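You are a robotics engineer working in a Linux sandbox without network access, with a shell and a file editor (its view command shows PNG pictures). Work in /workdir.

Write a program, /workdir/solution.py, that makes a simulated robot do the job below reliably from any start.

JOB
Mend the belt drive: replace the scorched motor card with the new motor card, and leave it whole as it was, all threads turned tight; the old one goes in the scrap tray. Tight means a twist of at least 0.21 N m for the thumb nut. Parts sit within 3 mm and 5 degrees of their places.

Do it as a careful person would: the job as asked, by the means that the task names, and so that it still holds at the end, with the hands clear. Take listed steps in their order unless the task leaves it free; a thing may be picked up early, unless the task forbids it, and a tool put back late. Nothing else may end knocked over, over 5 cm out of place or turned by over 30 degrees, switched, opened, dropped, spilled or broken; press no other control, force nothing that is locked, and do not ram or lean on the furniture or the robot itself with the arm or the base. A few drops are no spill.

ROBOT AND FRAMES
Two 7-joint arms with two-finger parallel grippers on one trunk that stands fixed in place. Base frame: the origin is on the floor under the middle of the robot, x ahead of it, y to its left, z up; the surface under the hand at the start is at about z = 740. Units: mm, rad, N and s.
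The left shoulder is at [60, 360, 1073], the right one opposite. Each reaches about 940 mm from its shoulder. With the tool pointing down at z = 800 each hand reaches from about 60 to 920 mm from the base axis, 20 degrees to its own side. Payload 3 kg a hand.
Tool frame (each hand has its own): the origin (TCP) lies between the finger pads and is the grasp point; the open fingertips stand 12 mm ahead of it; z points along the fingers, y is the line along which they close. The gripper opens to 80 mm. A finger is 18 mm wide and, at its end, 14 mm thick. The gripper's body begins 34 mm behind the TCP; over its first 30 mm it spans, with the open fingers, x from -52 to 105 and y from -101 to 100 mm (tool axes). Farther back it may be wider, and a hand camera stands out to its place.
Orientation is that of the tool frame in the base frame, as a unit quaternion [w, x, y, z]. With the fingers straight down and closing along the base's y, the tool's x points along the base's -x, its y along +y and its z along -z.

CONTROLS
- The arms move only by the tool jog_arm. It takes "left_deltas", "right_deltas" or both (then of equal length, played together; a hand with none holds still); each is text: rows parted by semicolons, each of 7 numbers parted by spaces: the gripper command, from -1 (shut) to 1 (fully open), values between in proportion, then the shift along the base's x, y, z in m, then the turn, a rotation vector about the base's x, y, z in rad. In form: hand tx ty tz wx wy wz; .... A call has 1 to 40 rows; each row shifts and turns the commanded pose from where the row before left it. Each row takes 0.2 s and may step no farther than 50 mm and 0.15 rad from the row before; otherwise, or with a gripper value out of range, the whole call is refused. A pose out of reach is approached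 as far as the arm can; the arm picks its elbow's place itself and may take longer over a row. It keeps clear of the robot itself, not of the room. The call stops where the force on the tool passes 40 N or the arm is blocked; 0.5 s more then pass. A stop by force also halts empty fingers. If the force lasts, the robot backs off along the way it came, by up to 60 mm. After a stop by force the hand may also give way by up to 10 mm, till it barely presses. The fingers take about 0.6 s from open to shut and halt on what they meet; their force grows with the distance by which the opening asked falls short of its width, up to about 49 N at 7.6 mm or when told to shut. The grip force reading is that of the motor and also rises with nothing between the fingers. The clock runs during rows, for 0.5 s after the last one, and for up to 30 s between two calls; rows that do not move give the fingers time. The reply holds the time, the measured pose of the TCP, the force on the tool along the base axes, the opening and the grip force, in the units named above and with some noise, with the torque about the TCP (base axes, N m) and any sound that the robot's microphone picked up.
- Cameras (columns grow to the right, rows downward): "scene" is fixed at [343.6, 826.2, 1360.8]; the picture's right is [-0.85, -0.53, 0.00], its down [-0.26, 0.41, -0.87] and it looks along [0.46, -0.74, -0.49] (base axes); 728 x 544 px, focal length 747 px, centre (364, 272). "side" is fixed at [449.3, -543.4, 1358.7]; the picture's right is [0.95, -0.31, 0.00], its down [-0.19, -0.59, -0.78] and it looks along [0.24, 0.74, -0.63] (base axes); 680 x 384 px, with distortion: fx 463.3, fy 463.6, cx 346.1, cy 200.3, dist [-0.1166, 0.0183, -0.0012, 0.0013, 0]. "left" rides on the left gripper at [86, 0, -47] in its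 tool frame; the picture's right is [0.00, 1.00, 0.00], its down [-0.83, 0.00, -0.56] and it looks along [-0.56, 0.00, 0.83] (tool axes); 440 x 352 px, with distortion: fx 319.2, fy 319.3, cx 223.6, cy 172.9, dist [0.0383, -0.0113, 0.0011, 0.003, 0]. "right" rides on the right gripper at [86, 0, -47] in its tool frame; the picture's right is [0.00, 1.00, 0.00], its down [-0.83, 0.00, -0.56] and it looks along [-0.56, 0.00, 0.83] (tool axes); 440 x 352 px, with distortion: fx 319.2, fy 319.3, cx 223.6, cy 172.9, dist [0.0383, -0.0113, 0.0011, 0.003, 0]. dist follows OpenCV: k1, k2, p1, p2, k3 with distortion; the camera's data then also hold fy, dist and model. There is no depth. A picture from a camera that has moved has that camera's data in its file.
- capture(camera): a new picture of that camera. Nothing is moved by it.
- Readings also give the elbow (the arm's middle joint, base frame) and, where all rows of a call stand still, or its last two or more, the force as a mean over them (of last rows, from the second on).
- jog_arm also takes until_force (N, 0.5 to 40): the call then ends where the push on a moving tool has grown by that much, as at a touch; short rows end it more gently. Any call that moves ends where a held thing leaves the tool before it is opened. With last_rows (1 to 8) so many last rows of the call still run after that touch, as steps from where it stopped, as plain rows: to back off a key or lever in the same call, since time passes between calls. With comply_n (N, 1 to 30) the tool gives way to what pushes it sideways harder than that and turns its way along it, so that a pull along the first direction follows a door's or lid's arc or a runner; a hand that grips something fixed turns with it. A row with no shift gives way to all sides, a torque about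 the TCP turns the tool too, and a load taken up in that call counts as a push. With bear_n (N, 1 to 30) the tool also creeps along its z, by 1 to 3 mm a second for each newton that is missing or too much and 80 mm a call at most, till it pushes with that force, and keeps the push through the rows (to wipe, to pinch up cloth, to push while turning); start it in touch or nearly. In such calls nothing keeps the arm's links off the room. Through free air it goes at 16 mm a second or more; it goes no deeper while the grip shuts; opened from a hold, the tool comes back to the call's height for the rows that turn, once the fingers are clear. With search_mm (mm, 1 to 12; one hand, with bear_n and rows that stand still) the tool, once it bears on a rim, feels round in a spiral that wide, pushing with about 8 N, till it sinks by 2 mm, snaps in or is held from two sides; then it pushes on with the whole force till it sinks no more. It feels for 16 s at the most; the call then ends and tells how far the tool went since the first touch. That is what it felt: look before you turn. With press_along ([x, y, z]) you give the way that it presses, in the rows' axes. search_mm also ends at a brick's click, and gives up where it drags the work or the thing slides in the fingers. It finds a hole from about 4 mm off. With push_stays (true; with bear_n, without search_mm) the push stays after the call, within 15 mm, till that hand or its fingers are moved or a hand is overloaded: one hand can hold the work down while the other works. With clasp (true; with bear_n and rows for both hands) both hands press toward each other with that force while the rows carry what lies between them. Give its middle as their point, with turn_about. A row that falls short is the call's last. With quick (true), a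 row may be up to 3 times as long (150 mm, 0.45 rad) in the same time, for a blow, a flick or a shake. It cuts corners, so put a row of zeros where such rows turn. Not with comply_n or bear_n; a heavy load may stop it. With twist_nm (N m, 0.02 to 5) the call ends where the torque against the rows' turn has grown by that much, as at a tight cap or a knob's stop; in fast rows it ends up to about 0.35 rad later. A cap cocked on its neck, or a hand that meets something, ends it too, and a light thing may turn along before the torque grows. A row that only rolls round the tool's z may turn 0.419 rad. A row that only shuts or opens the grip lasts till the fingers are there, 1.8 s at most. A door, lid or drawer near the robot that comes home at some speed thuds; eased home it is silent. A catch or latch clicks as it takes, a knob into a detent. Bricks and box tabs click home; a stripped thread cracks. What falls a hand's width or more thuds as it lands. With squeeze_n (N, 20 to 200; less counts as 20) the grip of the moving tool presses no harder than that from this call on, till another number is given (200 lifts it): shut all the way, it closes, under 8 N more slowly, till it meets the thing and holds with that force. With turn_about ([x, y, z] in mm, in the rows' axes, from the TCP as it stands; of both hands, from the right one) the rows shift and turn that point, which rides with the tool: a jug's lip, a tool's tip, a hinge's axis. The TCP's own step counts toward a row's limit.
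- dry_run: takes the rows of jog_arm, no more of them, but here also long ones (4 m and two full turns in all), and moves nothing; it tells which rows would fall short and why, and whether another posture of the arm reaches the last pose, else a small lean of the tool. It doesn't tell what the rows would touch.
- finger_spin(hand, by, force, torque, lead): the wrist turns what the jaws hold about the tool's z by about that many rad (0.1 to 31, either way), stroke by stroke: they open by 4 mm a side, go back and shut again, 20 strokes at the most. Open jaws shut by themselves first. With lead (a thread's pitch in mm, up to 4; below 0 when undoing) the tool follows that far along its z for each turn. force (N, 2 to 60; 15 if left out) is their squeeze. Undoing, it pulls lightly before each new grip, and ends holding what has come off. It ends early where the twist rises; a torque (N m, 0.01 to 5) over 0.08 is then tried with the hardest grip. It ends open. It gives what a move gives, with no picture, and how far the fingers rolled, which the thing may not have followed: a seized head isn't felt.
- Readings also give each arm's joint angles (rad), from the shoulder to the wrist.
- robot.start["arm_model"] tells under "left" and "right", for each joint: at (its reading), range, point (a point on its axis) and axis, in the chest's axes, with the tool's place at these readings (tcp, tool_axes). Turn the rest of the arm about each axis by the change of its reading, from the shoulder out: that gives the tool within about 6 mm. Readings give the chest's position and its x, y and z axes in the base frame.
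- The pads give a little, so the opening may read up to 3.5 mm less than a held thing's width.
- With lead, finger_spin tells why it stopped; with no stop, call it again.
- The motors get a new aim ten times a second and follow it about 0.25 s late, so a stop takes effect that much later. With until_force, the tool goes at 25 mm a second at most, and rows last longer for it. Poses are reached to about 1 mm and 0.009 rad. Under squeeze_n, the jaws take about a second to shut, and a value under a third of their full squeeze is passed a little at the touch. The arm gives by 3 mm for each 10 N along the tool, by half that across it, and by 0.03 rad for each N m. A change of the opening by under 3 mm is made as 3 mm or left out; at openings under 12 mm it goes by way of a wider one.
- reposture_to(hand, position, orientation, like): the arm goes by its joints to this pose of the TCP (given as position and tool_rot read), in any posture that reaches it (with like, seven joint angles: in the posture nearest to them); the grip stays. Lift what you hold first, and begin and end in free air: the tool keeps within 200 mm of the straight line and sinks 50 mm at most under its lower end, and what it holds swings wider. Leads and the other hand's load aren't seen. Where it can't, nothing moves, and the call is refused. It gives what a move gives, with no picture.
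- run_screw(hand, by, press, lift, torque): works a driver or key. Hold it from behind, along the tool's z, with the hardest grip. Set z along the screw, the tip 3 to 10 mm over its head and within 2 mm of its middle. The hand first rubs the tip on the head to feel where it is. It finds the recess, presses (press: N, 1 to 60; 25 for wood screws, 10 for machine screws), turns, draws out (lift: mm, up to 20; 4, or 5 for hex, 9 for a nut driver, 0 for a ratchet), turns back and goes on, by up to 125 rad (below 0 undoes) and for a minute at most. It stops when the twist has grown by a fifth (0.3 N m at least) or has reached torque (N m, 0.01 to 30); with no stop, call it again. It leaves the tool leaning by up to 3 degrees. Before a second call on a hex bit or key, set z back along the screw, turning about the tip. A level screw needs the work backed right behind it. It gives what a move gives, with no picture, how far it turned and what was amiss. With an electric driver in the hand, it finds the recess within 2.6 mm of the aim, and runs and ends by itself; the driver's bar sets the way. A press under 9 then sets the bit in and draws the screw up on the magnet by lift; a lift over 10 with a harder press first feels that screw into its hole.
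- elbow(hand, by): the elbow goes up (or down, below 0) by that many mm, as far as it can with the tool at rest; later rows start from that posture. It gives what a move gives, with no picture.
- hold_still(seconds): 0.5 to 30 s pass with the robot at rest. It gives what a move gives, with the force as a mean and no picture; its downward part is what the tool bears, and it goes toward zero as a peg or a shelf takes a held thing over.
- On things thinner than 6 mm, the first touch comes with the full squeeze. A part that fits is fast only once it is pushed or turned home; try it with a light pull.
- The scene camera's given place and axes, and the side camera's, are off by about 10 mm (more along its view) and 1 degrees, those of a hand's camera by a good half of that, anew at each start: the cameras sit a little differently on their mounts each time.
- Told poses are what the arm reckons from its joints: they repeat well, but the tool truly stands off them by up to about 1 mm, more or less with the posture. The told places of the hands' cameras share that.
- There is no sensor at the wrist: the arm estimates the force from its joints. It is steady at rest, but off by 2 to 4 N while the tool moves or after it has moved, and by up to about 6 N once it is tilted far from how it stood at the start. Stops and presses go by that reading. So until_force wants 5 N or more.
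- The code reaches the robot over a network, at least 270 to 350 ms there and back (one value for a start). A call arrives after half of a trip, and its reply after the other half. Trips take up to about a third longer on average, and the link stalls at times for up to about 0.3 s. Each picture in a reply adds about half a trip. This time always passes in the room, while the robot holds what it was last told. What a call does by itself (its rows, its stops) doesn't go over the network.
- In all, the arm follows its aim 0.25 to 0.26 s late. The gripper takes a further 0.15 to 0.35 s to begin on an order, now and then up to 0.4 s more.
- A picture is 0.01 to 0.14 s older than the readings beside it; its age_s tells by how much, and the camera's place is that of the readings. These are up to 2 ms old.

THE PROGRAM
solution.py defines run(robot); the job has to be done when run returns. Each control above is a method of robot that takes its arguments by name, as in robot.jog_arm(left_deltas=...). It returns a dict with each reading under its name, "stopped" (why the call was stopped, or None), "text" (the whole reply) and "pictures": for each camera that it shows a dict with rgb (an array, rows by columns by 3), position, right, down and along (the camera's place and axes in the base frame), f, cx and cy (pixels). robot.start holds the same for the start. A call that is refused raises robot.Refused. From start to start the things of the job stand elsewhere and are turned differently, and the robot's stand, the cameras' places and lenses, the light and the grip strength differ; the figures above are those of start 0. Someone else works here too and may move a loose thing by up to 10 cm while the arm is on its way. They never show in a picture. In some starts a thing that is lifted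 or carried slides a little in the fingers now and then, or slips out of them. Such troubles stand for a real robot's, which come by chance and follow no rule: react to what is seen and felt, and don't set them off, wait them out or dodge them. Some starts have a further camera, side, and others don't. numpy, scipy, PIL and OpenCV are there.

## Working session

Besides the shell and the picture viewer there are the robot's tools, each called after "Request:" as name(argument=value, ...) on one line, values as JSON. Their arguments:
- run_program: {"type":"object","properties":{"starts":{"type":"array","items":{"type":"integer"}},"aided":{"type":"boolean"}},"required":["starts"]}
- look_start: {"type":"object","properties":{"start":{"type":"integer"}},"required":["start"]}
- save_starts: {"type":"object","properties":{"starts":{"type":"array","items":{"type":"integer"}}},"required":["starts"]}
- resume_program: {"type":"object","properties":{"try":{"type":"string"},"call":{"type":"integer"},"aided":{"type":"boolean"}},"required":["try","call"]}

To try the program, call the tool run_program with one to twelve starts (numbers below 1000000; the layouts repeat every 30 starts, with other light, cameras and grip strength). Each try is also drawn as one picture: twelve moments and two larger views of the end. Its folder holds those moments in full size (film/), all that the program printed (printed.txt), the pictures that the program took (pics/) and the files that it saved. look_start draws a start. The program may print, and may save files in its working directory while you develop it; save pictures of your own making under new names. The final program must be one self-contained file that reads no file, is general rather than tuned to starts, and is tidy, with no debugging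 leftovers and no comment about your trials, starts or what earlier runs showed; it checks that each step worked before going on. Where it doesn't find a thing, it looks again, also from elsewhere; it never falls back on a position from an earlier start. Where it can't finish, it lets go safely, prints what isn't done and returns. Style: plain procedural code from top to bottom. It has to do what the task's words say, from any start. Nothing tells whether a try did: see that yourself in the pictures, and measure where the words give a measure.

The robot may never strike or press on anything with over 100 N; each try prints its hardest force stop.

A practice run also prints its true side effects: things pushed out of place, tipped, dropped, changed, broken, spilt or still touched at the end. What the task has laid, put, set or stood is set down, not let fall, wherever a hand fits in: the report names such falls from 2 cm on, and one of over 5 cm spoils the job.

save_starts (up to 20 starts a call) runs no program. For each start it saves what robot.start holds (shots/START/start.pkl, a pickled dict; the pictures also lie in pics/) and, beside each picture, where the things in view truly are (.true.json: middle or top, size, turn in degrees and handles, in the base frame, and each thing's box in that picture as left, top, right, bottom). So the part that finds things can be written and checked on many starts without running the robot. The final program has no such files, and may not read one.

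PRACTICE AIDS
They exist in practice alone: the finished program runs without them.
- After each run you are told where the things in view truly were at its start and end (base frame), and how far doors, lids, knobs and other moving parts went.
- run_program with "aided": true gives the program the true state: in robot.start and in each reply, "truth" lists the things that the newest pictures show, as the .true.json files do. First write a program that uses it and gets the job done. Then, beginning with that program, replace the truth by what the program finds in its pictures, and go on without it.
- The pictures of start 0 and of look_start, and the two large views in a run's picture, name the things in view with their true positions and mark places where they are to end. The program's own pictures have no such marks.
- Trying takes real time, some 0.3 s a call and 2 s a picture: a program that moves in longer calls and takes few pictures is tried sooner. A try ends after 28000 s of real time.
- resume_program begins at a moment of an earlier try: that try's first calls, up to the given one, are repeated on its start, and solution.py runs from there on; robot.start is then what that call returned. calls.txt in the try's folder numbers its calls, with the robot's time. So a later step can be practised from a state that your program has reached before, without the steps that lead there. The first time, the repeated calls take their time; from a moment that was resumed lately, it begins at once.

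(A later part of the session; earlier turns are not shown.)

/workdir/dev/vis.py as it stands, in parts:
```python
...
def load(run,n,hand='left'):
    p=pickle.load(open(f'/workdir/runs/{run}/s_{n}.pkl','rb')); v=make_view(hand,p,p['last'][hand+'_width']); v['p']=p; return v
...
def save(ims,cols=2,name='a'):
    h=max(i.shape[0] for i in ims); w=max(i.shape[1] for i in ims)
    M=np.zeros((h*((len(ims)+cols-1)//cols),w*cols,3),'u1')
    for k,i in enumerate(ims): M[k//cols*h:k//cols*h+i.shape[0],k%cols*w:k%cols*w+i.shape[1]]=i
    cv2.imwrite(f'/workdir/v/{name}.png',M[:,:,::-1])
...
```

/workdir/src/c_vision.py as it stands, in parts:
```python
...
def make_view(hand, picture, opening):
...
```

```bash
cd /workdir; cat src/c_vision.py
```

```text
# ---------------------------------------------------------------- pictures

MOUNT = np.array([[0, -0.8262, -0.5633, 86.0], [1, 0, 0, 0], [0, -0.5633, 0.8262, -47.0], [0, 0, 0, 1]])
mount_error = {'left': np.eye(4), 'right': np.eye(4)}
calibrated = {'left': False, 'right': False}


def make_view(hand, picture, opening):
    told = np.eye(4)
    told[:3] = np.c_[picture['right'], picture['down'], picture['along'], picture['position']]
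    told[:3, :3] = Rotation.from_matrix(told[:3, :3]).as_matrix()
    rgb = cv2.GaussianBlur(picture['rgb'].astype(np.float32), (0, 0), 0.7)
    return dict(hand=hand, told=told, tool=told @ inv(MOUNT), opening=opening, rgb=rgb,
                colours=classify(rgb), focal=np.array([picture['f'], picture.get('fy', picture['f'])]),
                centre=np.array([picture['cx'], picture['cy']]), dist=picture.get('dist', np.zeros(5)))


def classify(rgb):
    r, g, b = np.moveaxis(cv2.GaussianBlur(rgb, (0, 0), 0.7) + 4, 2, 0)
    brightest = np.maximum(np.maximum(r, g), b)
    colours = np.where(brightest < 105, DARK, LIGHT).astype(np.uint8)
    colours[(g > 1.5 * r) & (g > 1.1 * b) & (g > 24)] = GREEN
    colours[(b > 1.3 * r) & (b > 1.05 * g) & (b > 45)] = STEEL
    colours[(b > 2.0 * r) & (b > 1.55 * g) & (b > 45)] = BLUE
    colours[(r > 1.5 * b) & (g > 1.3 * b) & (r > 0.85 * g) & (r > 50)] = YELLOW
    colours[(r > 1.6 * g) & (r > 1.6 * b) & (r > 50)] = RED
    return colours


def camera(view):
    return view['told'] @ mount_error[view['hand']]


def pixels(view, points):
    """Where points, given in the camera's frame, show in the picture."""
    xy = np.clip(points[..., :2] / np.maximum(points[..., 2:], 1.0), -1.6, 1.6)
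    x, y = xy[..., 0], xy[..., 1]
    k1, k2, p1, p2, k3 = view['dist']
    r = x * x + y * y
    scale = 1 + r * (k1 + r * (k2 + r * k3))
    bent = np.stack([x * scale + 2 * p1 * x * y + p2 * (r + 2 * x * x),
                     y * scale + 2 * p2 * x * y + p1 * (r + 2 * y * y)], -1)
    return bent * view['focal'] + view['centre']


def on_plane(view, uv, z):
    """The points at height z that these pixels show."""
    flat = (np.asarray(uv, float).reshape(-1, 1, 2) - view['centre']) / view['focal']
    xy = cv2.undistortPoints(flat, np.eye(3), np.asarray(view['dist'], float)).reshape(-1, 2)
    C = camera(view)
    rays = np.c_[xy, np.ones(len(xy))] @ C[:3, :3].T
    return C[:3, 3] + rays * ((z - C[2, 3]) / np.minimum(rays[:, 2], -1e-3))[:, None]


def in_picture(view, uv, margin=0.0):
    height, width = view['colours'].shape
    return ((uv >= margin) & (uv <= [width - 1 - margin, height - 1 - margin])).all(-1)


def finger_mask(view):
    """The pixels that the hand's own fingers may cover."""
    key = 'fingers', mount_error[view['hand']].tobytes()
    if key not in view:
        spare = 1.5 if calibrated[view['hand']] else 11.0
        mask = np.zeros(view['colours'].shape, np.uint8)
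        to_camera = inv(MOUNT @ mount_error[view['hand']])
        for side in (-1, 1):
            for thick, wide, back, tip in ((15, 19, -14, 12), (26, 22, -36, -12)):
                corners = box(0, side * (view['opening'] + thick) / 2, wide + 2 * spare, thick + 2 * spare,
                              back, tip + spare, DARK)['corners']
                uv = pixels(view, apply(to_camera, corners))
                cv2.fillConvexPoly(mask, cv2.convexHull(np.round(uv).astype(np.int32)), 1)
        view[key] = mask > 0
    return view[key]


def open_to_view(view, uv, margin=0.0):
    ok = in_picture(view, uv, margin)
    at = np.round(uv[ok]).astype(int)
    ok[ok] = ~finger_mask(view)[at[:, 1], at[:, 0]]
    return ok


# ---------------------------------------------------------------- fitting a model to a picture's edges


def match_edges(view, shape, to_camera, reach):
    """For each edge point of the model in sight, the picture's edge across it within reach (mm)."""
    eye = inv(to_camera)[:3, 3]
    points = shape['points']
    front_a = ((eye - points) * shape['normal_a']).sum(1) > 0
    front_b = ((eye - points) * shape['normal_b']).sum(1) > 0
    rim = front_a != front_b
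    index = np.flatnonzero((rim | (front_a & shape['sharp'])) & ~(shape['mark'] & (reach > 3.5)))
    seen = apply(to_camera, points[index])
    index = index[open_to_view(view, pixels(view, seen), 3) & (seen[:, 2] > 15)]
    index = index[~hidden(points[index], eye, shape['solids'])]
    points = points[index]
    seen = apply(to_camera, points)
    uv = pixels(view, seen)
    if len(points) == 0:
        return dict(points=points, across=uv, target=uv, weight=np.zeros(0), span=np.zeros(0), count=0)
    along = pixels(view, apply(to_camera, points + 0.5 * shape['tangents'][index])) - uv
    along /= np.linalg.norm(along, axis=1)[:, None] + 1e-9
    across = along[:, ::-1] * [1, -1]
    outward = pixels(view, apply(to_camera, points + 0.5 * shape['outward'][index])) - uv
    across *= np.where((across * outward).sum(1) < 0, -1, 1)[:, None]
    span = np.clip(reach * view['focal'][0] / seen[:, 2], 1.5, 30)
    limit = np.ceil(span.max()) + 2.5
    steps = np.arange(-limit, limit + 0.1, 0.5)
    at = (uv[:, None] + steps[:, None] * across[:, None]).astype(np.float32)
    profile = sum(cv2.remap(view['rgb'], at + (slide * along[:, None]).astype(np.float32), None, cv2.INTER_LINEAR,
                            borderMode=cv2.BORDER_REPLICATE) for slide in (-1.2, 0, 1.2)) / 3
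    own = cv2.remap(view['colours'], at, None, cv2.INTER_NEAREST) == shape['colour'][index, None]
    change = profile[:, 4:] - profile[:, :-4]
    slope = np.linalg.norm(change, axis=2)
    before, peak, after, steps = slope[:, 2:-4], slope[:, 3:-3], slope[:, 4:-2], steps[5:-5]
    peaks = (peak >= before) & (peak > after) & (peak > 9) & (np.abs(steps) <= span[:, None])
    brighter_outside = change[:, 3:-3].sum(2) > 0
    peaks &= ~shape['mark'][index, None] | (brighter_outside == (shape['colour'][index, None] == DARK))
    merit = peaks * np.sqrt(peak) * np.exp(-(steps / span[:, None]) ** 2)
    merit *= 1 + rim[index, None] * (own[:, :-10] & ~own[:, 10:])
    best = merit.argmax(1)
    before, peak, after = (a[np.arange(len(best)), best] for a in (before, peak, after))
    offset = steps[best] + 0.25 * (before - after) / np.minimum(before - 2 * peak + after, -1e-3)
    found = peaks.any(1)
    return dict(points=points[found], across=across[found], target=(uv + offset[:, None] * across)[found],
                weight=np.minimum(peak[found] / 40, 1), span=span[found], count=len(points))


def misses(view, match, to_camera):
    return ((pixels(view, apply(to_camera, match['points'])) - match['target']) * match['across']).sum(1)


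def solve(views, matches, place, x, sigma, slack=0.6, rounds=3):
    """Robust least squares for x, with a prior of 0 +- sigma; place(view, x) is model to camera."""
    def residuals(x):
        return np.concatenate([misses(v, m, place(v, x)) for v, m in zip(views, matches)])

    weight = np.concatenate([m['weight'] for m in matches])
    tolerance = slack * np.concatenate([m['span'] for m in matches])
    for _ in range(rounds):
        r = residuals(x)
        J = np.stack([(residuals(x + 0.01 * e) - r) / 0.01 for e in np.eye(len(x))], 1)
        w = 0.5 * weight / (1 + (r / tolerance) ** 2) ** 2
        x = x - np.linalg.solve((J.T * w) @ J + np.diag(sigma ** -2.0), (J.T * w) @ r + x / sigma ** 2)
    return x


def fit(views, shape, place, sigma, reaches=(6, 4, 3, 2, 1), x=None):
    """Returns the fitted x and the share of the model's edges that the pictures then bear out."""
    sigma = np.asarray(sigma, float)
    x = np.zeros(len(sigma)) if x is None else x
    for reach in reaches:
        matches = [match_edges(v, shape, place(v, x), reach) for v in views]
        x = solve(views, matches, place, x, sigma)
    close = sum((np.abs(misses(v, m, place(v, x))) < 1.0).sum() for v, m in zip(views, matches))
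    return x, close / max(sum(m['count'] for m in matches), 20)


def fit_resting(views, shape, T, reaches=(6, 4, 3, 2, 1)):
    """Refines place and heading of a thing that rests on something level."""
    def pose(x):
        return frame(T[0, 3] + x[0], T[1, 3] + x[1], T[2, 3], x[2]) @ frame(*-T[:3, 3]) @ T

    x, quality = fit(views, shape, lambda v, x: inv(camera(v)) @ pose(x), [15, 15, 10], reaches)
    return pose(x), quality


def fit_free(views, shape, T, sigma=(10, 10, 10, 5, 5, 5), reaches=(6, 4, 3, 2, 1)):
    x, quality = fit(views, shape, lambda v, x: inv(camera(v)) @ T @ nudge(x), sigma, reaches)
    return T @ nudge(x), quality


def calibrate(views, shape, poses):
    """Finds the camera's true seat on the hand from views of one thing, fitted in each view alone."""
    hand = views[0]['hand']
    matches = [match_edges(v, shape, inv(camera(v)) @ T, 1) for v, T in zip(views, poses)]
    middle = np.mean([T[:3, 3] for T in poses], 0)
    start = frame(middle[0], middle[1], TABLE, yaw_of(poses[0]))

    def pose(x):
        return start @ frame(x[6], x[7], x[8], x[9])

    def place(view, x):
        return inv(view['told'] @ nudge(x[:6])) @ pose(x)

    sigma = np.array([8, 8, 8, 1, 1, 1, 30, 30, HEIGHT_DOUBT, 5.0])
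    x = solve(views, matches, place, np.zeros(10), sigma, 100, 4)
    x = solve(views, matches, place, x, sigma, 2, 4)
    x, quality = fit(views, shape, place, sigma, (1.5, 1), x)
    mount_error[hand] = nudge(x[:6])
    return pose(x), quality


# ---------------------------------------------------------------- searching a picture for a model


def render(view, shape, to_camera, scale=1.0):
    """The colours that the model would show, 255 where it is not."""
    height, width = view['colours'].shape
    canvas = np.full((int(height * scale), int(width * scale)), 255, np.uint8)
    eye = inv(to_camera)[:3, 3]
    for s in sorted(shape['solids'], key=lambda s: s['corners'][:, 2].mean() * np.sign(eye[2])):
        seen = apply(to_camera, s['corners'])
        if seen[:, 2].min() > 5 and not (s['flat'] and eye[2] < s['corners'][0, 2]):
            hull = cv2.convexHull(np.round(pixels(view, seen) * scale * 8).astype(np.int32))
            cv2.fillConvexPoly(canvas, hull, int(s['colour']), shift=3)
    return canvas


LIKENESS = np.array([  # rows: the colour expected; columns: the colour seen
    [0, 0, 0, 0, 0, 0, 0, 0],
    [0, 1, 0, 0, 0, .3, 0, 0],
    [0, -1, 1, .4, -1, .1, -.5, -1],
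    [0, -1, .5, 1, -.5, .2, -.3, -1],
    [0, -.4, -1, -1, 1, 0, 0, 0],
    [0, -.6, -.3, -.3, -1, 1, 0, -1],
    [0, -.6, -.6, -1, -.3, .2, 1, -1],
    [0, -1, -1, -1, -.5, -.3, -.5, 1]], np.float32)


def likeness(view, shape, T):
    """How well the picture's colours bear out the model there (1 at best), and how much of it is in sight."""
    canvas = render(view, shape, inv(camera(view)) @ T)
    inside = (canvas < 255) & ~finger_mask(view)
    if inside.sum() < 30:
        return -1.0, 0.0
    outline = cv2.convexHull(pixels(view, apply(inv(camera(view)) @ T, shape['corners'])).astype(np.float32))
    seen = np.zeros(canvas.shape, np.uint8)
    cv2.fillConvexPoly(seen, outline.astype(np.int32), 1)
    share = (seen & ~finger_mask(view)).sum() / max(cv2.contourArea(outline), 1)
    return LIKENESS[canvas[inside], view['colours'][inside]].mean(), min(share, 1.0)


def slide_model(view, shape, T, radius, scale):
    """Slides the model's picture by up to radius (mm); returns the best score and the pose that goes with it."""
    to_camera = inv(camera(view)) @ T
    canvas = render(view, shape, to_camera, scale)
    if (canvas < 255).sum() < 12:
        return -1.0, T
    middle = shape['corners'].mean(0)
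    seen = apply(to_camera, middle)
    pad = int(min(radius * view['focal'][0] * scale / seen[2], 60)) + 1
    rim = (cv2.dilate((canvas < 255).astype(np.uint8), np.ones((7, 7), np.uint8)) > 0) & (canvas == 255)
    left, top, width, height = cv2.boundingRect((rim | (canvas < 255)).astype(np.uint8))
    colours = np.where(finger_mask(view), OTHER, view['colours']).astype(np.uint8)
    colours = cv2.resize(colours, canvas.shape[::-1], interpolation=cv2.INTER_NEAREST)
    colours = np.pad(colours, pad)[top:top + height + 2 * pad, left:left + width + 2 * pad]
    canvas, rim = (a[top:top + height, left:left + width] for a in (canvas, rim))
    shown = [c for c in np.unique(canvas) if c < 255]
    areas = np.array([(canvas == c).sum() for c in shown])
    score = 0.4 * cv2.matchTemplate(LIKENESS[GREEN][colours], (rim / max(rim.sum(), 1)).astype(np.float32),
                                    cv2.TM_CCORR)
    for c, area, part in zip(shown, areas, np.sqrt(areas) / np.sqrt(areas).sum()):
        score += cv2.matchTemplate(LIKENESS[c][colours], (canvas == c).astype(np.float32), cv2.TM_CCORR) * part / area
    row, column = np.unravel_index(score.argmax(), score.shape)
    middle = apply(T, middle)
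    there = on_plane(view, pixels(view, seen) + (np.array([column, row]) - pad) / scale, middle[2])[0]
    return score.max(), moved(T, *(there - middle))


def search(view, shape, guesses, radius, keep=3):
    """The best of the guessed poses of a resting thing, slid into place and fitted: (pose, quality)."""
    size = np.ptp(shape['corners'], axis=0).max()
    tried = []
    for T in guesses:
        distance = np.linalg.norm(T[:3, 3] - camera(view)[:3, 3])
        scale = min(1.0, 90 * distance / (size * view['focal'][0]))
        tried.append((*slide_model(view, shape, T, radius, scale), scale))
    best = None, -1.0
    for _, T, scale in sorted(tried, key=lambda t: -t[0])[:keep]:
        T = slide_model(view, shape, T, radius / 2, scale)[1]
        T, quality = fit_resting([view], shape, T)
        alike, share = likeness(view, shape, T)
        quality = min(quality, alike) * min(1.0, share / 0.6)
        if quality > best[1]:
            best = T, quality
    return best


def blobs(view, wanted, z, least_area):
    """Middles (at height z) of the patches of the wanted colours that cover least_area (mm2) or more."""
    mask = (np.isin(view['colours'], wanted) & ~finger_mask(view)).astype(np.uint8)
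    mask = cv2.morphologyEx(mask, cv2.MORPH_CLOSE, np.ones((5, 5), np.uint8))
    mask = cv2.morphologyEx(mask, cv2.MORPH_OPEN, np.ones((3, 3), np.uint8))
    _, _, stats, centres = cv2.connectedComponentsWithStats(mask)
    found = []
    for area, centre in sorted(zip(stats[1:, 4], centres[1:]), key=lambda b: -b[0]):
        point = on_plane(view, centre, z)[0]
        if area * (np.linalg.norm(point - camera(view)[:3, 3]) / view['focal'][0]) ** 2 >= least_area:
            found.append(point)
    return found
```

```bash
cd /workdir; cat src/d_motion.py dev/wrap.py dev/vis.py dev/e7.py
```

```text
# ---------------------------------------------------------------- moving the arms

SIDE = {'left': 1, 'right': -1}
REACH = 708.0
link = {}
aim, jaws, held = {}, {}, {'left': None, 'right': None}


class Setback(Exception):
    """A step did not go as it should have."""


def reading(hand, name):
    return link['reading'][f'{hand}_{name}']


def pose_of(hand):
    w, x, y, z = reading(hand, 'tool_rot')
    T = frame(*reading(hand, 'position'))
    T[:3, :3] = Rotation.from_quat([x, y, z, w]).as_matrix()
    return T


def shoulder(hand):
    return np.array([60.0, 360.0 * SIDE[hand], 1073.0])


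def bearing(hand, point):
    x, y = np.asarray(point)[:2] - shoulder(hand)[:2]
    return np.degrees(np.arctan2(y, x))


def attitude(hand, T):
    """The tool's lean from straight down, as a rotation vector, and its heading, unwound as the wrist has it."""
    axis = np.cross([0, 0, -1], T[:3, 2])
    lean = axis / max(np.linalg.norm(axis), 1e-9) * np.degrees(np.arccos(np.clip(-T[2, 2], -1, 1)))
    middle = bearing(hand, T[:3, 3]) - 45 * SIDE[hand]
    return lean, middle + wrap(yaw_of(nudge([0, 0, 0, *-lean]) @ T) + 180 - middle)


def reachable(hand, T, spare=0.0):
    wrist = T[:3, 3] - 207 * T[:3, 2] - shoulder(hand)
    along = wrist @ T[:3, 2]
    across = np.linalg.norm(wrist - along * T[:3, 2]) - 88
    twist = attitude(hand, T)[1] - bearing(hand, T[:3, 3]) + 45 * SIDE[hand]
    return 330 < np.hypot(along, across) < REACH - spare and abs(twist) < 152


def send(hand, steps, **options):
    """Plays steps of (opening, tool frame). Returns why the arm stopped, if it did."""
    for first in range(0, len(steps), 40):
        rows = []
        for jaws[hand], T in steps[first:first + 40]:
            shift = np.round(T[:3, 3] - aim[hand][:3, 3], 1)
            turn = np.round(np.radians(turn_between(aim[hand], T)), 3)
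            aim[hand] = moved(turned(aim[hand], np.degrees(turn)), *shift)
            rows.append(' '.join(f'{v:.4f}' for v in (jaws[hand] / 40 - 1, *shift / 1000, *turn)))
        link['reading'] = link['robot'].jog_arm(**{f'{hand}_deltas': '; '.join(rows)}, **options)
        if link['reading']['stopped']:
            aim[hand] = pose_of(hand)
            return link['reading']['stopped']
    return None


def route(hand, stations, pace=45.0, opening=None):
    """Steps from the present aim through the stations, easing in and out of each."""
    steps, A = [], aim[hand]
    for B in stations:
        (lean_a, yaw_a), (lean_b, yaw_b) = attitude(hand, A), attitude(hand, B)
        turn = np.hypot(np.linalg.norm(lean_b - lean_a), yaw_b - yaw_a)
        count = int(max(gap(A, B)[0] / pace, turn / 7.5)) + 1
        weights = np.minimum(np.minimum(np.arange(count + 1), np.arange(count, -1, -1)) + 0.5, 1)
        for t in np.cumsum(weights) / weights.sum() if count > 1 else [1.0]:
            T = fingers_down(*(1 - t) * A[:3, 3] + t * B[:3, 3], (1 - t) * yaw_a + t * yaw_b)
            steps.append((jaws[hand] if opening is None else opening, turned(T, (1 - t) * lean_a + t * lean_b)))
        A = B
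    return steps


def check_hold(hand):
    if held[hand] and reading(hand, 'width') < held[hand]['width'] - 4:
        name, held[hand] = held[hand]['name'], None
        raise Setback(f'the {name} slipped out of the fingers')


def go(hand, *stations, pace=45.0, opening=None, slack=8.0):
    """Moves through free air, and makes sure that the hand arrived."""
    stopped = send(hand, route(hand, stations, pace, opening))
    check_hold(hand)
    if stopped:
        raise Setback(f'the {hand} arm was stopped on its way')
    if gap(pose_of(hand), aim[hand])[0] > slack or gap(pose_of(hand), aim[hand])[1] > 3:
        send(hand, route(hand, [pose_of(hand)]))
        raise Setback(f'the {hand} arm fell short')


def travel(hand, T, height=950.0, opening=None):
    """Up to a height that clears the work, across, and down to T."""
    here = aim[hand]
    if gap(here, T)[0] < 12 and gap(here, T)[1] < 10:
        return go(hand, T, opening=opening)
    if here[2, 3] < height - 1 and opening not in (None, jaws[hand]):
        go(hand, at_height(here, height))
    stations = [at_height(S, height) for S in (aim[hand], T) if S[2, 3] < height - 1]
    return go(hand, *stations, T, opening=opening)


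def settle(hand, T, tolerance=0.35):
    """Steers the measured pose onto T."""
    for _ in range(3):
        here = pose_of(hand)
        shift, turn = T[:3, 3] - here[:3, 3], turn_between(here, T)
        if np.linalg.norm(shift[:2]) < tolerance and np.linalg.norm(turn) < 0.35:
            break
        go(hand, moved(turned(aim[hand], 0.8 * turn), *0.8 * shift))


def feel(hand, shift, force=6.0):
    """Moves slowly by the shift until something pushes back. Tells whether something did."""
    stopped = send(hand, route(hand, [moved(aim[hand], *shift)]) + [(jaws[hand], moved(aim[hand], *shift))],
                   until_force=force)
    check_hold(hand)
    return bool(stopped)


def set_jaws(hand, opening, **options):
    send(hand, [(opening, aim[hand])], **options)
    return reading(hand, 'width')


def roll_steps(start, opening, angle, rise=0.0, most=23.0):
    """Steps that roll the tool by the angle, anticlockwise seen from above."""
    count = int(abs(angle) / most) + 1
    return [(opening, moved(start @ frame(yaw=-angle * t), z=rise * t)) for t in np.arange(1, count + 1) / count]


def wrist_angle(hand):
    return np.degrees(reading(hand, 'joint angles')[6])


def rest(hand):
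    """Takes the hand out of the way, beside the robot."""
    travel(hand, fingers_down(400, 520 * SIDE[hand], 1100), 1020, 80)


def photograph(hand):
    view = make_view(hand, link['robot'].capture(camera=hand)['pictures'][hand], reading(hand, 'width'))
    return view


def viewpoint(hand, point, distance, yaw, pitch=10.0):
    """A tool frame from which the camera looks at the point, leaning outward as far as the reach asks."""
    side = np.radians(bearing(hand, point))
    for lean in range(0, 50, 5):
        T = turned(fingers_down(yaw=yaw, pitch=pitch), lean * np.array([np.sin(side), -np.cos(side), 0]))
        T = moved(T, *(point - apply(T @ MOUNT, [0, 0, distance])))
        if reachable(hand, T, 5) and reachable(hand, at_height(T, max(T[2, 3], 950))):
            return T
    return None




# ---- development wrapper (not part of the final program)
import pickle as _pk, time as _time, sys as _sys, traceback as _tb
np.set_printoptions(precision=2, suppress=True, linewidth=220)
_L = dict(n=0, t0=_time.time(), file=None, truth={}, calls=0)
def _log(*a):
    if _L['file'] is None: _L['file'] = open('log.txt', 'w')
    print(*a, file=_L['file'], flush=True)
def _show(T):
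    if T is None: return 'None'
    e = Rotation.from_matrix(T[:3, :3]).as_euler('ZYX', degrees=True)
    return '(%.1f %.1f %.1f|%.1f %.1f %.1f)' % (*T[:3, 3], *e)
def _who(k=2):
    f = _sys._getframe(k); out = []
    while f and len(out) < 5:
        if not f.f_code.co_name.startswith('_') and f.f_code.co_name not in ('send', 'run', 'call') and f.f_globals is globals(): out.append(f.f_code.co_name)
        f = f.f_back
    return '<'.join(out[:3])
class _Robot:
    def __init__(s, r): s.r = r; s.start = r.start; s.Refused = r.Refused
    def __getattr__(s, name):
        def call(**kw):
            r = getattr(s.r, name)(**kw); _L['calls'] += 1
            if name == 'capture':
                _L['n'] += 1; h = kw['camera']
                _pk.dump(dict(pic=r['pictures'][h], hand=h, truth=r.get('truth'), who=_who(), opening=link['reading'].get(h + '_width'),
                              mount=mount_error.get(h), calibrated=calibrated.get(h), held=held.get(h) and held[h]['name'],
                              grasp=held.get(h) and held[h].get('grasp')), open('p%03d.pkl' % _L['n'], 'wb'))
                _L['truth'] = r.get('truth') or []
                _log('#%d PIC %d %s' % (_L['calls'], _L['n'], h), _who())
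            elif 'time_s' in r:
                h = kw.get('hand') or ('left' if 'left_deltas' in kw else 'right')
                ex = [l[:100] for l in r['text'].split('\n') if not l.startswith(('left_', 'right_', 'time_s', 'chest', 'stops so'))]
                link['reading'] = r
                P = pose_of(h); lean, yaw = attitude(h, P)
                _log('#%d %.0f/%.0f %s %s' % (_L['calls'], r['time_s'], _time.time() - _L['t0'], h[0], _who()), r[h + '_position'], 'y%.0f l%.0f' % (yaw, np.linalg.norm(lean)),
                     'e', np.round(P[:3, 3] - aim[h][:3, 3], 1), np.round(turn_between(aim[h], P), 1), 'F', r[h + '_ft_force'], 'Tz', r[h + '_torque'][2], 'w', r[h + '_width'], r[h + '_finger_force'],
                     'j%.2f' % r[h + '_joint angles'][6], ex or '')
            return r
        return call
def _truth(*names):
    for t in _L['truth']:
        if not names or any(n in t['name'] for n in names): _log('     TRUE', t['name'], t.get('centre', t.get('top')), t.get('yaw'), t.get('tilt'), t.get('foot_top_z'))
def _spy(name, after):
    f = globals()[name]
    def _g(*a, **k):
        r = f(*a, **k); after(r, *a, **k); return r
    globals()[name] = _g
import pickle,glob,sys,time,json
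for f in sorted(glob.glob('/workdir/src/[a-d]_*.py')): exec(compile(open(f).read(),f,'exec'))
np.set_printoptions(precision=2,suppress=True,linewidth=200)
def load(run,n,hand='left'):
    p=pickle.load(open(f'/workdir/runs/{run}/s_{n}.pkl','rb')); v=make_view(hand,p,p['last'][hand+'_width']); v['p']=p; return v
def show(T): 
    e=Rotation.from_matrix(T[:3,:3]).as_euler('ZYX',degrees=True); return '%s %s'%(np.round(T[:3,3],2),np.round(e,2))
def overlay(v,items,sc=3,crop=None,fingers=True):
    im=cv2.resize(v['p']['rgb'] if 'p' in v else v['rgb'].clip(0,255).astype('u1'),None,fx=sc,fy=sc,interpolation=cv2.INTER_CUBIC)
    for shape,T in items:
        tc=inv(camera(v))@T; eye=inv(tc)[:3,3]; P=shape['points']
        fa=((eye-P)*shape['normal_a']).sum(1)>0; fb=((eye-P)*shape['normal_b']).sum(1)>0
        k=((fa!=fb)|(fa&shape['sharp']))&~hidden(P,eye,shape['solids'])
        for u in pixels(v,apply(tc,P[k])):
            cv2.circle(im,tuple(np.round(((u+.5)*sc-.5)*16).astype(int)),14,(255,0,255),-1,cv2.LINE_AA,4)
    if fingers:
        m=cv2.resize(finger_mask(v).astype('u1'),None,fx=sc,fy=sc,interpolation=cv2.INTER_NEAREST)
        cv2.drawContours(im,cv2.findContours(m,cv2.RETR_LIST,cv2.CHAIN_APPROX_SIMPLE)[0],-1,(0,255,255),1)
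    if crop: im=im[crop[1]*sc:crop[3]*sc,crop[0]*sc:crop[2]*sc]
    return im
def save(ims,cols=2,name='a'):
    h=max(i.shape[0] for i in ims); w=max(i.shape[1] for i in ims)
    M=np.zeros((h*((len(ims)+cols-1)//cols),w*cols,3),'u1')
    for k,i in enumerate(ims): M[k//cols*h:k//cols*h+i.shape[0],k%cols*w:k%cols*w+i.shape[1]]=i
    cv2.imwrite(f'/workdir/v/{name}.png',M[:,:,::-1])
def cal0():
    mount_error['left']=frame(5.05,5.05,2.1,0.52,-0.08,0.48); calibrated['left']=True
def rect(v,T,ext,sc,grid=10):
    "plane z=0 of T; ext=(x0,x1,y0,y1)"
    X,Y=np.meshgrid(np.arange(ext[0],ext[1],1/sc),np.arange(ext[3],ext[2],-1/sc))
    uv=pixels(v,apply(inv(camera(v))@T,np.stack([X,Y,0*X],-1))).astype('f4')
    im=cv2.remap(v['p']['rgb'],uv,None,cv2.INTER_CUBIC)
    im=(255*(im/255.)**0.7).astype('u1')
    for x in range(int(np.ceil(ext[0]/grid))*grid,int(ext[1]),grid):
        cv2.putText(im,str(x),(int((x-ext[0])*sc)+2,10),0,0.35,(255,0,255),1)
        for y in range(int(np.ceil(ext[2]/grid))*grid,int(ext[3]),grid):
            cv2.drawMarker(im,(int(round((x-ext[0])*sc)),int(round((ext[3]-y)*sc))),(255,0,255),0,5)
    for y in range(int(np.ceil(ext[2]/grid))*grid,int(ext[3]),grid): cv2.putText(im,str(y),(0,int((ext[3]-y)*sc)),0,0.35,(255,0,255),1)
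    return im
def tune(views,build,T,vals,free=False,it=3):
    "coordinate descent on named dimensions"
    vals=dict(vals)
    def cost(vals):
        M=model(build(**vals),2.0); c=0;n=0
        for v,P in zip(views,Ps):
            tc=inv(camera(v))@P; m=match_edges(v,M,tc,1.5); r=misses(v,m,tc)
            c-=(m['weight']*np.exp(-(r/1.0)**2)).sum()
        return c
    Ps=[T]*len(views) if not isinstance(T,list) else T
    for k in range(it):
        M=model(build(**vals),2.0)
        Ps=[(fit_free([v],M,P,(.5,.5,.3,.1,.1,.2),(2,1.5,1)) if free else fit_resting([v],M,P,(2,1.5,1)))[0] for v,P in zip(views,Ps)]
        for n in vals:
            st=np.arange(-6,7)*(0.3 if k==0 else 0.1)
            vals[n]=round(vals[n]+st[np.argmin([cost({**vals,n:vals[n]+s}) for s in st])],2)
    print(vals); [print('  ',show(P)) for P in Ps]
    return vals,Ps
def _tr(name):
    for t in _L['seen'].values():
        if t['name']==name: return t
def run(robot):
    link['robot']=_Robot(robot); link['reading']=robot.start; _L['seen']={}
    for h in SIDE: aim[h]=pose_of(h); jaws[h]=80
    def snap(h):
        photograph(h)
        for t in _L['truth']: _L['seen'][t['name']]=t
    for t in robot.start['truth']: _L['seen'][t['name']]=t
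    go('left',fingers_down(470,520,1150)); snap('left')
    go('right',fingers_down(470,-200,1150)); snap('right'); rest('right')
    go('left',fingers_down(470,150,1150)); snap('left')
    go('left',fingers_down(680,330,1130,0,15)); snap('left')
    c=np.array(_tr('drive chassis')['centre'])+[0,0,50]
    h='left' if np.linalg.norm((c-shoulder('left'))[:2])<790 else 'right'
    for k,a in enumerate((0,70,-70)):
        if h=='right' and k==0: rest('left')
        T=viewpoint(h,c,240,bearing(h,c)+a)
        if T is not None: travel(h,T); snap(h)
    if h=='right': rest('right')
    c=np.array(_tr('motor card')['centre']); yaw=_tr('motor card')['yaw']
    T=viewpoint('left',c,260,yaw+90); travel('left',T); snap('left')
    T=viewpoint('left',c,240,yaw+20); 
    if T is not None: travel('left',T); snap('left')
    rest('left')
    c=np.array(_tr('scrap tray')['centre'])
    T=viewpoint('right',c,300,bearing('right',c)); travel('right',T); snap('right')
    print('done',_time.time()-_L['t0'])
```

View /workdir/start0/pics/000_scene.png

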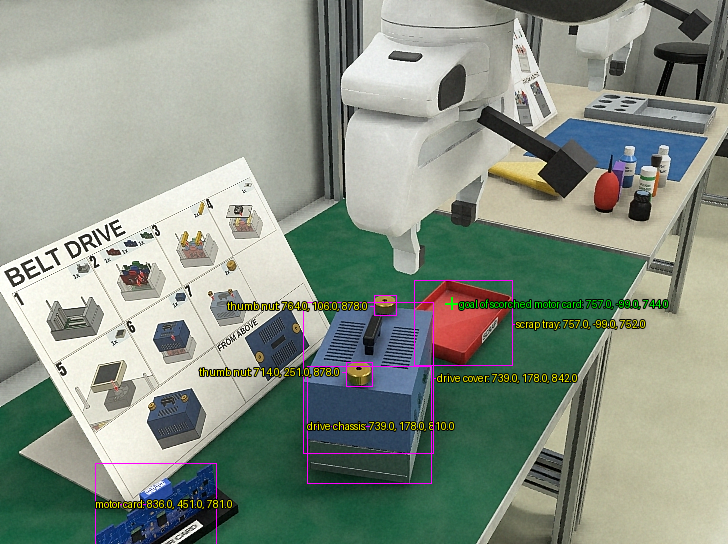

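```bash
cd /workdir; cat dev/mont.py dev/lay2.py; python dev/lay2.py; ls runs/013_start31 runs/013_start31/pics; cat runs/013_start31/log.txt
```

```text
import sys,glob
from PIL import Image, ImageDraw
out=sys.argv[1]; cols=int(sys.argv[2]); sc=float(sys.argv[3]); fs=sys.argv[4:]
ims=[Image.open(f).convert('RGB') for f in fs]
w=max(int(i.width*sc) for i in ims); h=max(int(i.height*sc) for i in ims)
M=Image.new('RGB',(w*cols,h*((len(ims)+cols-1)//cols)))
for k,(i,f) in enumerate(zip(ims,fs)):
    i=i.resize((int(i.width*sc),int(i.height*sc)),Image.LANCZOS if sc<1 else Image.BICUBIC)
    ImageDraw.Draw(i).text((3,3),'/'.join(f.split('/')[-2:])[-40:],fill=(255,0,255))
    M.paste(i,((k%cols)*w,(k//cols)*h))
M.save(out)
import json,glob,pickle,numpy as np
for s in range(30):
    T={}
    for f in glob.glob(f'shots/{s}/pics/*.true.json'):
        for t in json.load(open(f))['things']:
            T[(t['name'],tuple(t.get('centre',t.get('top'))))]=t
    o='%2d '%s
    for nm in('drive chassis','thumb nut','motor card','scrap','leaflet'):
        for k in sorted(T):
            if k[0]==nm:
                p=np.array(k[1][:2]); 
                o+=' %s'%nm[:5]+(' (%d,%d,%d)'%(*p,T[k]['yaw']) if nm!='thumb nut' else '')+' L%d R%d |'%(np.linalg.norm(p-[60,360]),np.linalg.norm(p-[60,-360]))
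    print(o)
 0  drive (739,178,-71) L702 R866 | thumb L663 R895 | thumb L748 R844 | motor (836,451,-102) L781 R1122 | scrap (757,-99,-90) L834 R744 |
 1  drive (762,132,-90) L738 R857 | thumb L765 R815 | thumb L718 R903 | motor (803,373,-122) L743 R1043 | scrap (718,-83,-18) L793 R713 |
 2  drive (737,-78,-103) L806 R733 | thumb L835 R690 | thumb L783 R780 | motor (889,346,-103) L829 R1088 | scrap (816,-338,-76) L1028 R756 |
 3  drive (739,97,-131) L728 R818 | thumb L706 R744 | thumb L758 R893 | motor (816,361,-78) L756 R1044 | scrap (903,-200,-118) L1012 R858 |
 4  drive (707,110,-82) L693 R799 | thumb L659 R838 | thumb L733 R766 | motor (746,505,-92) L701 R1104 | scrap (870,-122,-96) L942 R844 |
 5  drive (761,95,-52) L749 R835 | thumb L685 R832 | thumb L816 R846 | motor (754,369,-61) L694 R1006 | scrap (733,-180,-110) L862 R696 |
 6  drive (668,109,-103) L657 R767 | thumb L674 R709 | thumb L649 R828 | motor (772,326,-69) L712 R988 | scrap (767,-132,-5) L861 R742 |
 7  drive (695,168,-135) L663 R825 | thumb L631 R749 | thumb L703 R903 | motor (909,216,-73) L861 R1025 | scrap (788,-170,-114) L900 R752 |
 8  drive (688,254,-106) L636 R878 | thumb L632 R811 | thumb L649 R945 | motor (906,366,-90) L846 R1114 | scrap (791,-3,125) L816 R813 |
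 9  drive (702,152,-103) L674 R821 | thumb L686 R762 | thumb L673 R883 | motor (823,434,-59) L766 R1101 | scrap (775,-97,-112) L848 R761 |
10  drive (767,89,-72) L757 R837 | thumb L711 R859 | thumb L807 R820 | motor (834,404,-67) L775 R1087 | scrap (743,-176,-65) L868 R707 |
11  drive (788,-50,-152) L835 R791 | thumb L796 R714 | thumb L879 R867 | motor (876,275,-104) L820 R1033 | scrap (805,-274,-91) L978 R749 |
12  drive (809,119,-140) L786 R889 | thumb L748 R812 | thumb L829 R964 | motor (740,415,-75) L682 R1031 | scrap (841,-231,-75) L979 R791 |
13  drive (769,107,-112) L752 R848 | thumb L753 R786 | thumb L759 R913 | motor (774,396,-82) L714 R1039 | scrap (756,-166,-83) L872 R722 |
14  drive (756,146,-67) L728 R860 | thumb L681 R881 | thumb L779 R845 | motor (918,298,-115) L860 R1081 | scrap (793,-229,-57) L940 R744 |
15  drive (730,115,-142) L713 R821 | thumb L675 R744 | thumb L756 R897 | motor (874,354,-86) L814 R1082 | scrap (727,-115,21) L818 R710 |
16  drive (714,143,-102) L689 R825 | thumb L702 R767 | thumb L684 R884 | motor (802,367,-67) L742 R1038 | scrap (853,-192,-119) L966 R810 |
17  drive (759,70,-69) L756 R820 | thumb L706 R838 | thumb L812 R810 | motor (817,366,-57) L757 R1048 | scrap (876,-294,-62) L1045 R818 |
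18  drive (743,113,-68) L726 R830 | thumb L677 R850 | thumb L780 R817 | motor (800,481,-98) L749 R1120 | scrap (840,-188,-86) L953 R798 |
19  drive (768,50,-112) L772 R818 | thumb L778 R758 | thumb L774 R880 | motor (730,357,-82) L670 R981 | scrap (790,-160,19) L896 R756 |
20  drive (744,124,-135) L723 R837 | thumb L692 R761 | thumb L760 R913 | motor (746,358,-57) L686 R993 | scrap (794,-203,-53) L925 R750 |
21  drive (772,157,-84) L740 R879 | thumb L714 R919 | thumb L772 R843 | motor (951,339,-55) L891 R1132 | scrap (823,-254,-87) L979 R770 |
22  drive (822,255,-119) L769 R979 | thumb L744 R908 | thumb L799 R1051 | motor (942,483,-65) L890 R1220 | scrap (810,24,-166) L821 R842 |
23  drive (690,129,-127) L671 R797 | thumb L653 R723 | thumb L698 R872 | motor (857,280,-93) L801 R1022 | scrap (781,-159,72) L888 R748 |
24  drive (687,68,-79) L691 R759 | thumb L649 R792 | thumb L739 R732 | motor (912,406,-122) L853 R1145 | scrap (785,-222,-107) L929 R738 |
25  drive (729,76,-55) L726 R798 | thumb L662 R799 | thumb L793 R804 | motor (829,305,-73) L770 R1016 | scrap (765,-191,-55) L894 R724 |
26  drive (752,233,-96) L703 R911 | thumb L713 R856 | thumb L700 R967 | motor (913,255,-110) L859 R1051 | scrap (809,-51,44) L854 R810 |
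27  drive (711,152,-81) L683 R828 | thumb L653 R869 | thumb L721 R793 | motor (722,501,-53) L676 R1086 | scrap (874,-139,-124) L954 R843 |
28  drive (738,157,-81) L707 R852 | thumb L677 R890 | thumb L745 R819 | motor (749,441,-84) L693 R1056 | scrap (793,-94,-59) L862 R779 |
29  drive (750,130,-147) L727 R846 | thumb L681 R768 | thumb L778 R923 | motor (954,237,-116) L902 R1075 | scrap (803,-217,-129) L940 R756 |
runs/013_start31:
calls.txt
film
film.png
log.txt
p001.pkl
p002.pkl
p003.pkl
p004.pkl
p005.pkl
p006.pkl
p007.pkl
p008.pkl
p009.pkl
p010.pkl
pics
printed.txt
solution.py

runs/013_start31/pics:
000_left.json
000_left.png
000_right.json
000_right.png
000_scene.json
000_scene.png
000_side.json
000_side.png
002_left.json
002_left.png
004_right.json
004_right.png
008_left.json
008_left.png
011_left.json
011_left.png
013_left.json
013_left.png
016_left.json
016_left.png
019_left.json
019_left.png
021_left.json
021_left.png
024_left.json
024_left.png
028_right.json
028_right.png
#1 2/3 l go [469.5, 520.3, 1149.5] y0 l0 e [-0.5  0.3 -0.5] [-0.1 -0.1  0. ] F [0.2, -1.0, 1.6] Tz -0.18 w 80.0 0.1 j-0.30 ["left joints allow a turn about the tool's z of: [4.189, -2.443]"]
#2 PIC 1 left photograph<snap
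#3 4/5 r go [469.9, -199.9, 1149.8] y0 l0 e [-0.1  0.1 -0.2] [ 0.1 -0.1  0. ] F [1.8, -0.6, 1.6] Tz -0.1 w 80.0 0.0 j0.35 ["right joints allow a turn about the tool's z of: [2.618, -4.189]"]
#4 PIC 2 right photograph<snap
#5 7/9 r go<travel<rest [399.3, -520.8, 1099.9] y0 l0 e [-0.7 -0.8 -0.1] [0.1 0.  0.1] F [1.1, -1.1, 2.9] Tz -0.09 w 80.0 0.0 j-0.23 ["right joints allow a turn about the tool's z of: [3.491, -4.189]"]
#6 10/13 l go [470.0, 149.3, 1150.1] y0 l0 e [ 0.  -0.7  0.1] [0.1 0.  0. ] F [-0.1, -0.5, 0.8] Tz -0.12 w 80.0 0.0 j0.40 ["left joints allow a turn about the tool's z of: [4.189, -1.745]"]
#7 PIC 3 left photograph<snap
#8 13/17 l go [680.1, 329.9, 1129.5] y-0 l15 e [ 0.1 -0.1 -0.5] [-0.2  0.  -0.3] F [-0.1, -2.5, 0.6] Tz -0.19 w 80.0 0.1 j0.06 ["left joints allow a turn about the tool's z of: [3.84, -2.094]"]
#9 PIC 4 left photograph<snap
#10 16/21 l go<travel [740.9, 139.0, 1017.7] y-18 l10 e [0.  0.2 0.2] [-0.  -0.2 -0.1] F [-2.0, -0.7, 0.1] Tz -0.19 w 80.0 0.1 j0.05 ["left joints allow a turn about the tool's z of: [3.84, -2.094]"]
#11 PIC 5 left photograph<snap
#12 19/24 l go<travel [747.9, 114.7, 1017.4] y52 l10 e [-0.5  0.2 -0.1] [0.2 0.1 0. ] F [0.0, -0.9, 0.5] Tz -0.06 w 80.0 0.1 j1.18 ["left joints allow a turn about the tool's z of: [5.061, -1.047]"]
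#13 PIC 6 left photograph<snap
#14 25/30 l go<travel [761.2, 154.4, 1017.9] y-88 l10 e [-0.   0.2  0.4] [-0.1 -0.2 -0.2] F [-0.6, -1.3, 0.4] Tz -0.07 w 80.0 0.0 j-1.08 ["left joints allow a turn about the tool's z of: [2.618, -3.316]"]
#15 PIC 7 left photograph<snap
#16 28/34 l go<travel [777.3, 389.2, 956.8] y-32 l10 e [0.1 0.1 0. ] [-0.2 -0.   0.1] F [0.6, -1.9, -0.7] Tz -0.09 w 80.0 0.1 j-0.52 ["left joints allow a turn about the tool's z of: [3.316, -2.793]"]
#17 PIC 8 left photograph<snap
#18 32/38 l go<travel [807.7, 394.7, 939.2] y-102 l10 e [0.1 0.  0.7] [-0.2  0.1  0.1] F [1.0, 1.2, -1.1] Tz -0.16 w 80.0 0.1 j-1.61 ["left joints allow a turn about the tool's z of: [2.269, -4.014]"]
#19 PIC 9 left photograph<snap
#20 37/45 l go<travel<rest [400.0, 519.8, 1099.6] y0 l0 e [-0.  -0.2 -0.4] [-0.1 -0.1  0.1] F [0.7, -0.4, 0.9] Tz -0.03 w 80.0 0.0 j-0.48 ["left joints allow a turn about the tool's z of: [4.189, -3.491]"]
#21 40/48 r go<travel [674.4, -99.9, 964.3] y23 l10 e [-0.4  0.3  0.1] [-0.1  0.1 -0.1] F [0.7, -1.5, 2.2] Tz -0.08 w 80.0 0.0 j-0.00 ["right joints allow a turn about the tool's z of: [2.269, -3.84]"]
#22 PIC 10 right photograph<snap
```

```bash
cd /workdir; cat > dev/s1.py <<'E'
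exec(open('/workdir/dev/vis.py').read())
def lp(run,n):
    p=pickle.load(open(f'/workdir/runs/{run}/p{n:03d}.pkl','rb')); v=make_view(p['hand'],p['pic'],p['opening']); v['p']=p['pic']; v['rec']=p; return v
PAL=np.array([[128,0,128],[0,200,0],[90,130,200],[0,0,255],[255,255,0],[30,30,30],[230,230,230],[255,0,0]],'u1')
if __name__=='__main__' and sys.argv[0].endswith('s1.py'):
    ims=[]
    for s in sys.argv[1:]:
        for n in (1,2,3,4):
            v=lp(f'013_start{s}',n); ims.append(v['p']['rgb'])
    save(ims,4)
E
python dev/s1.py 31 32 51 52 59
```

```text
(no output)
```

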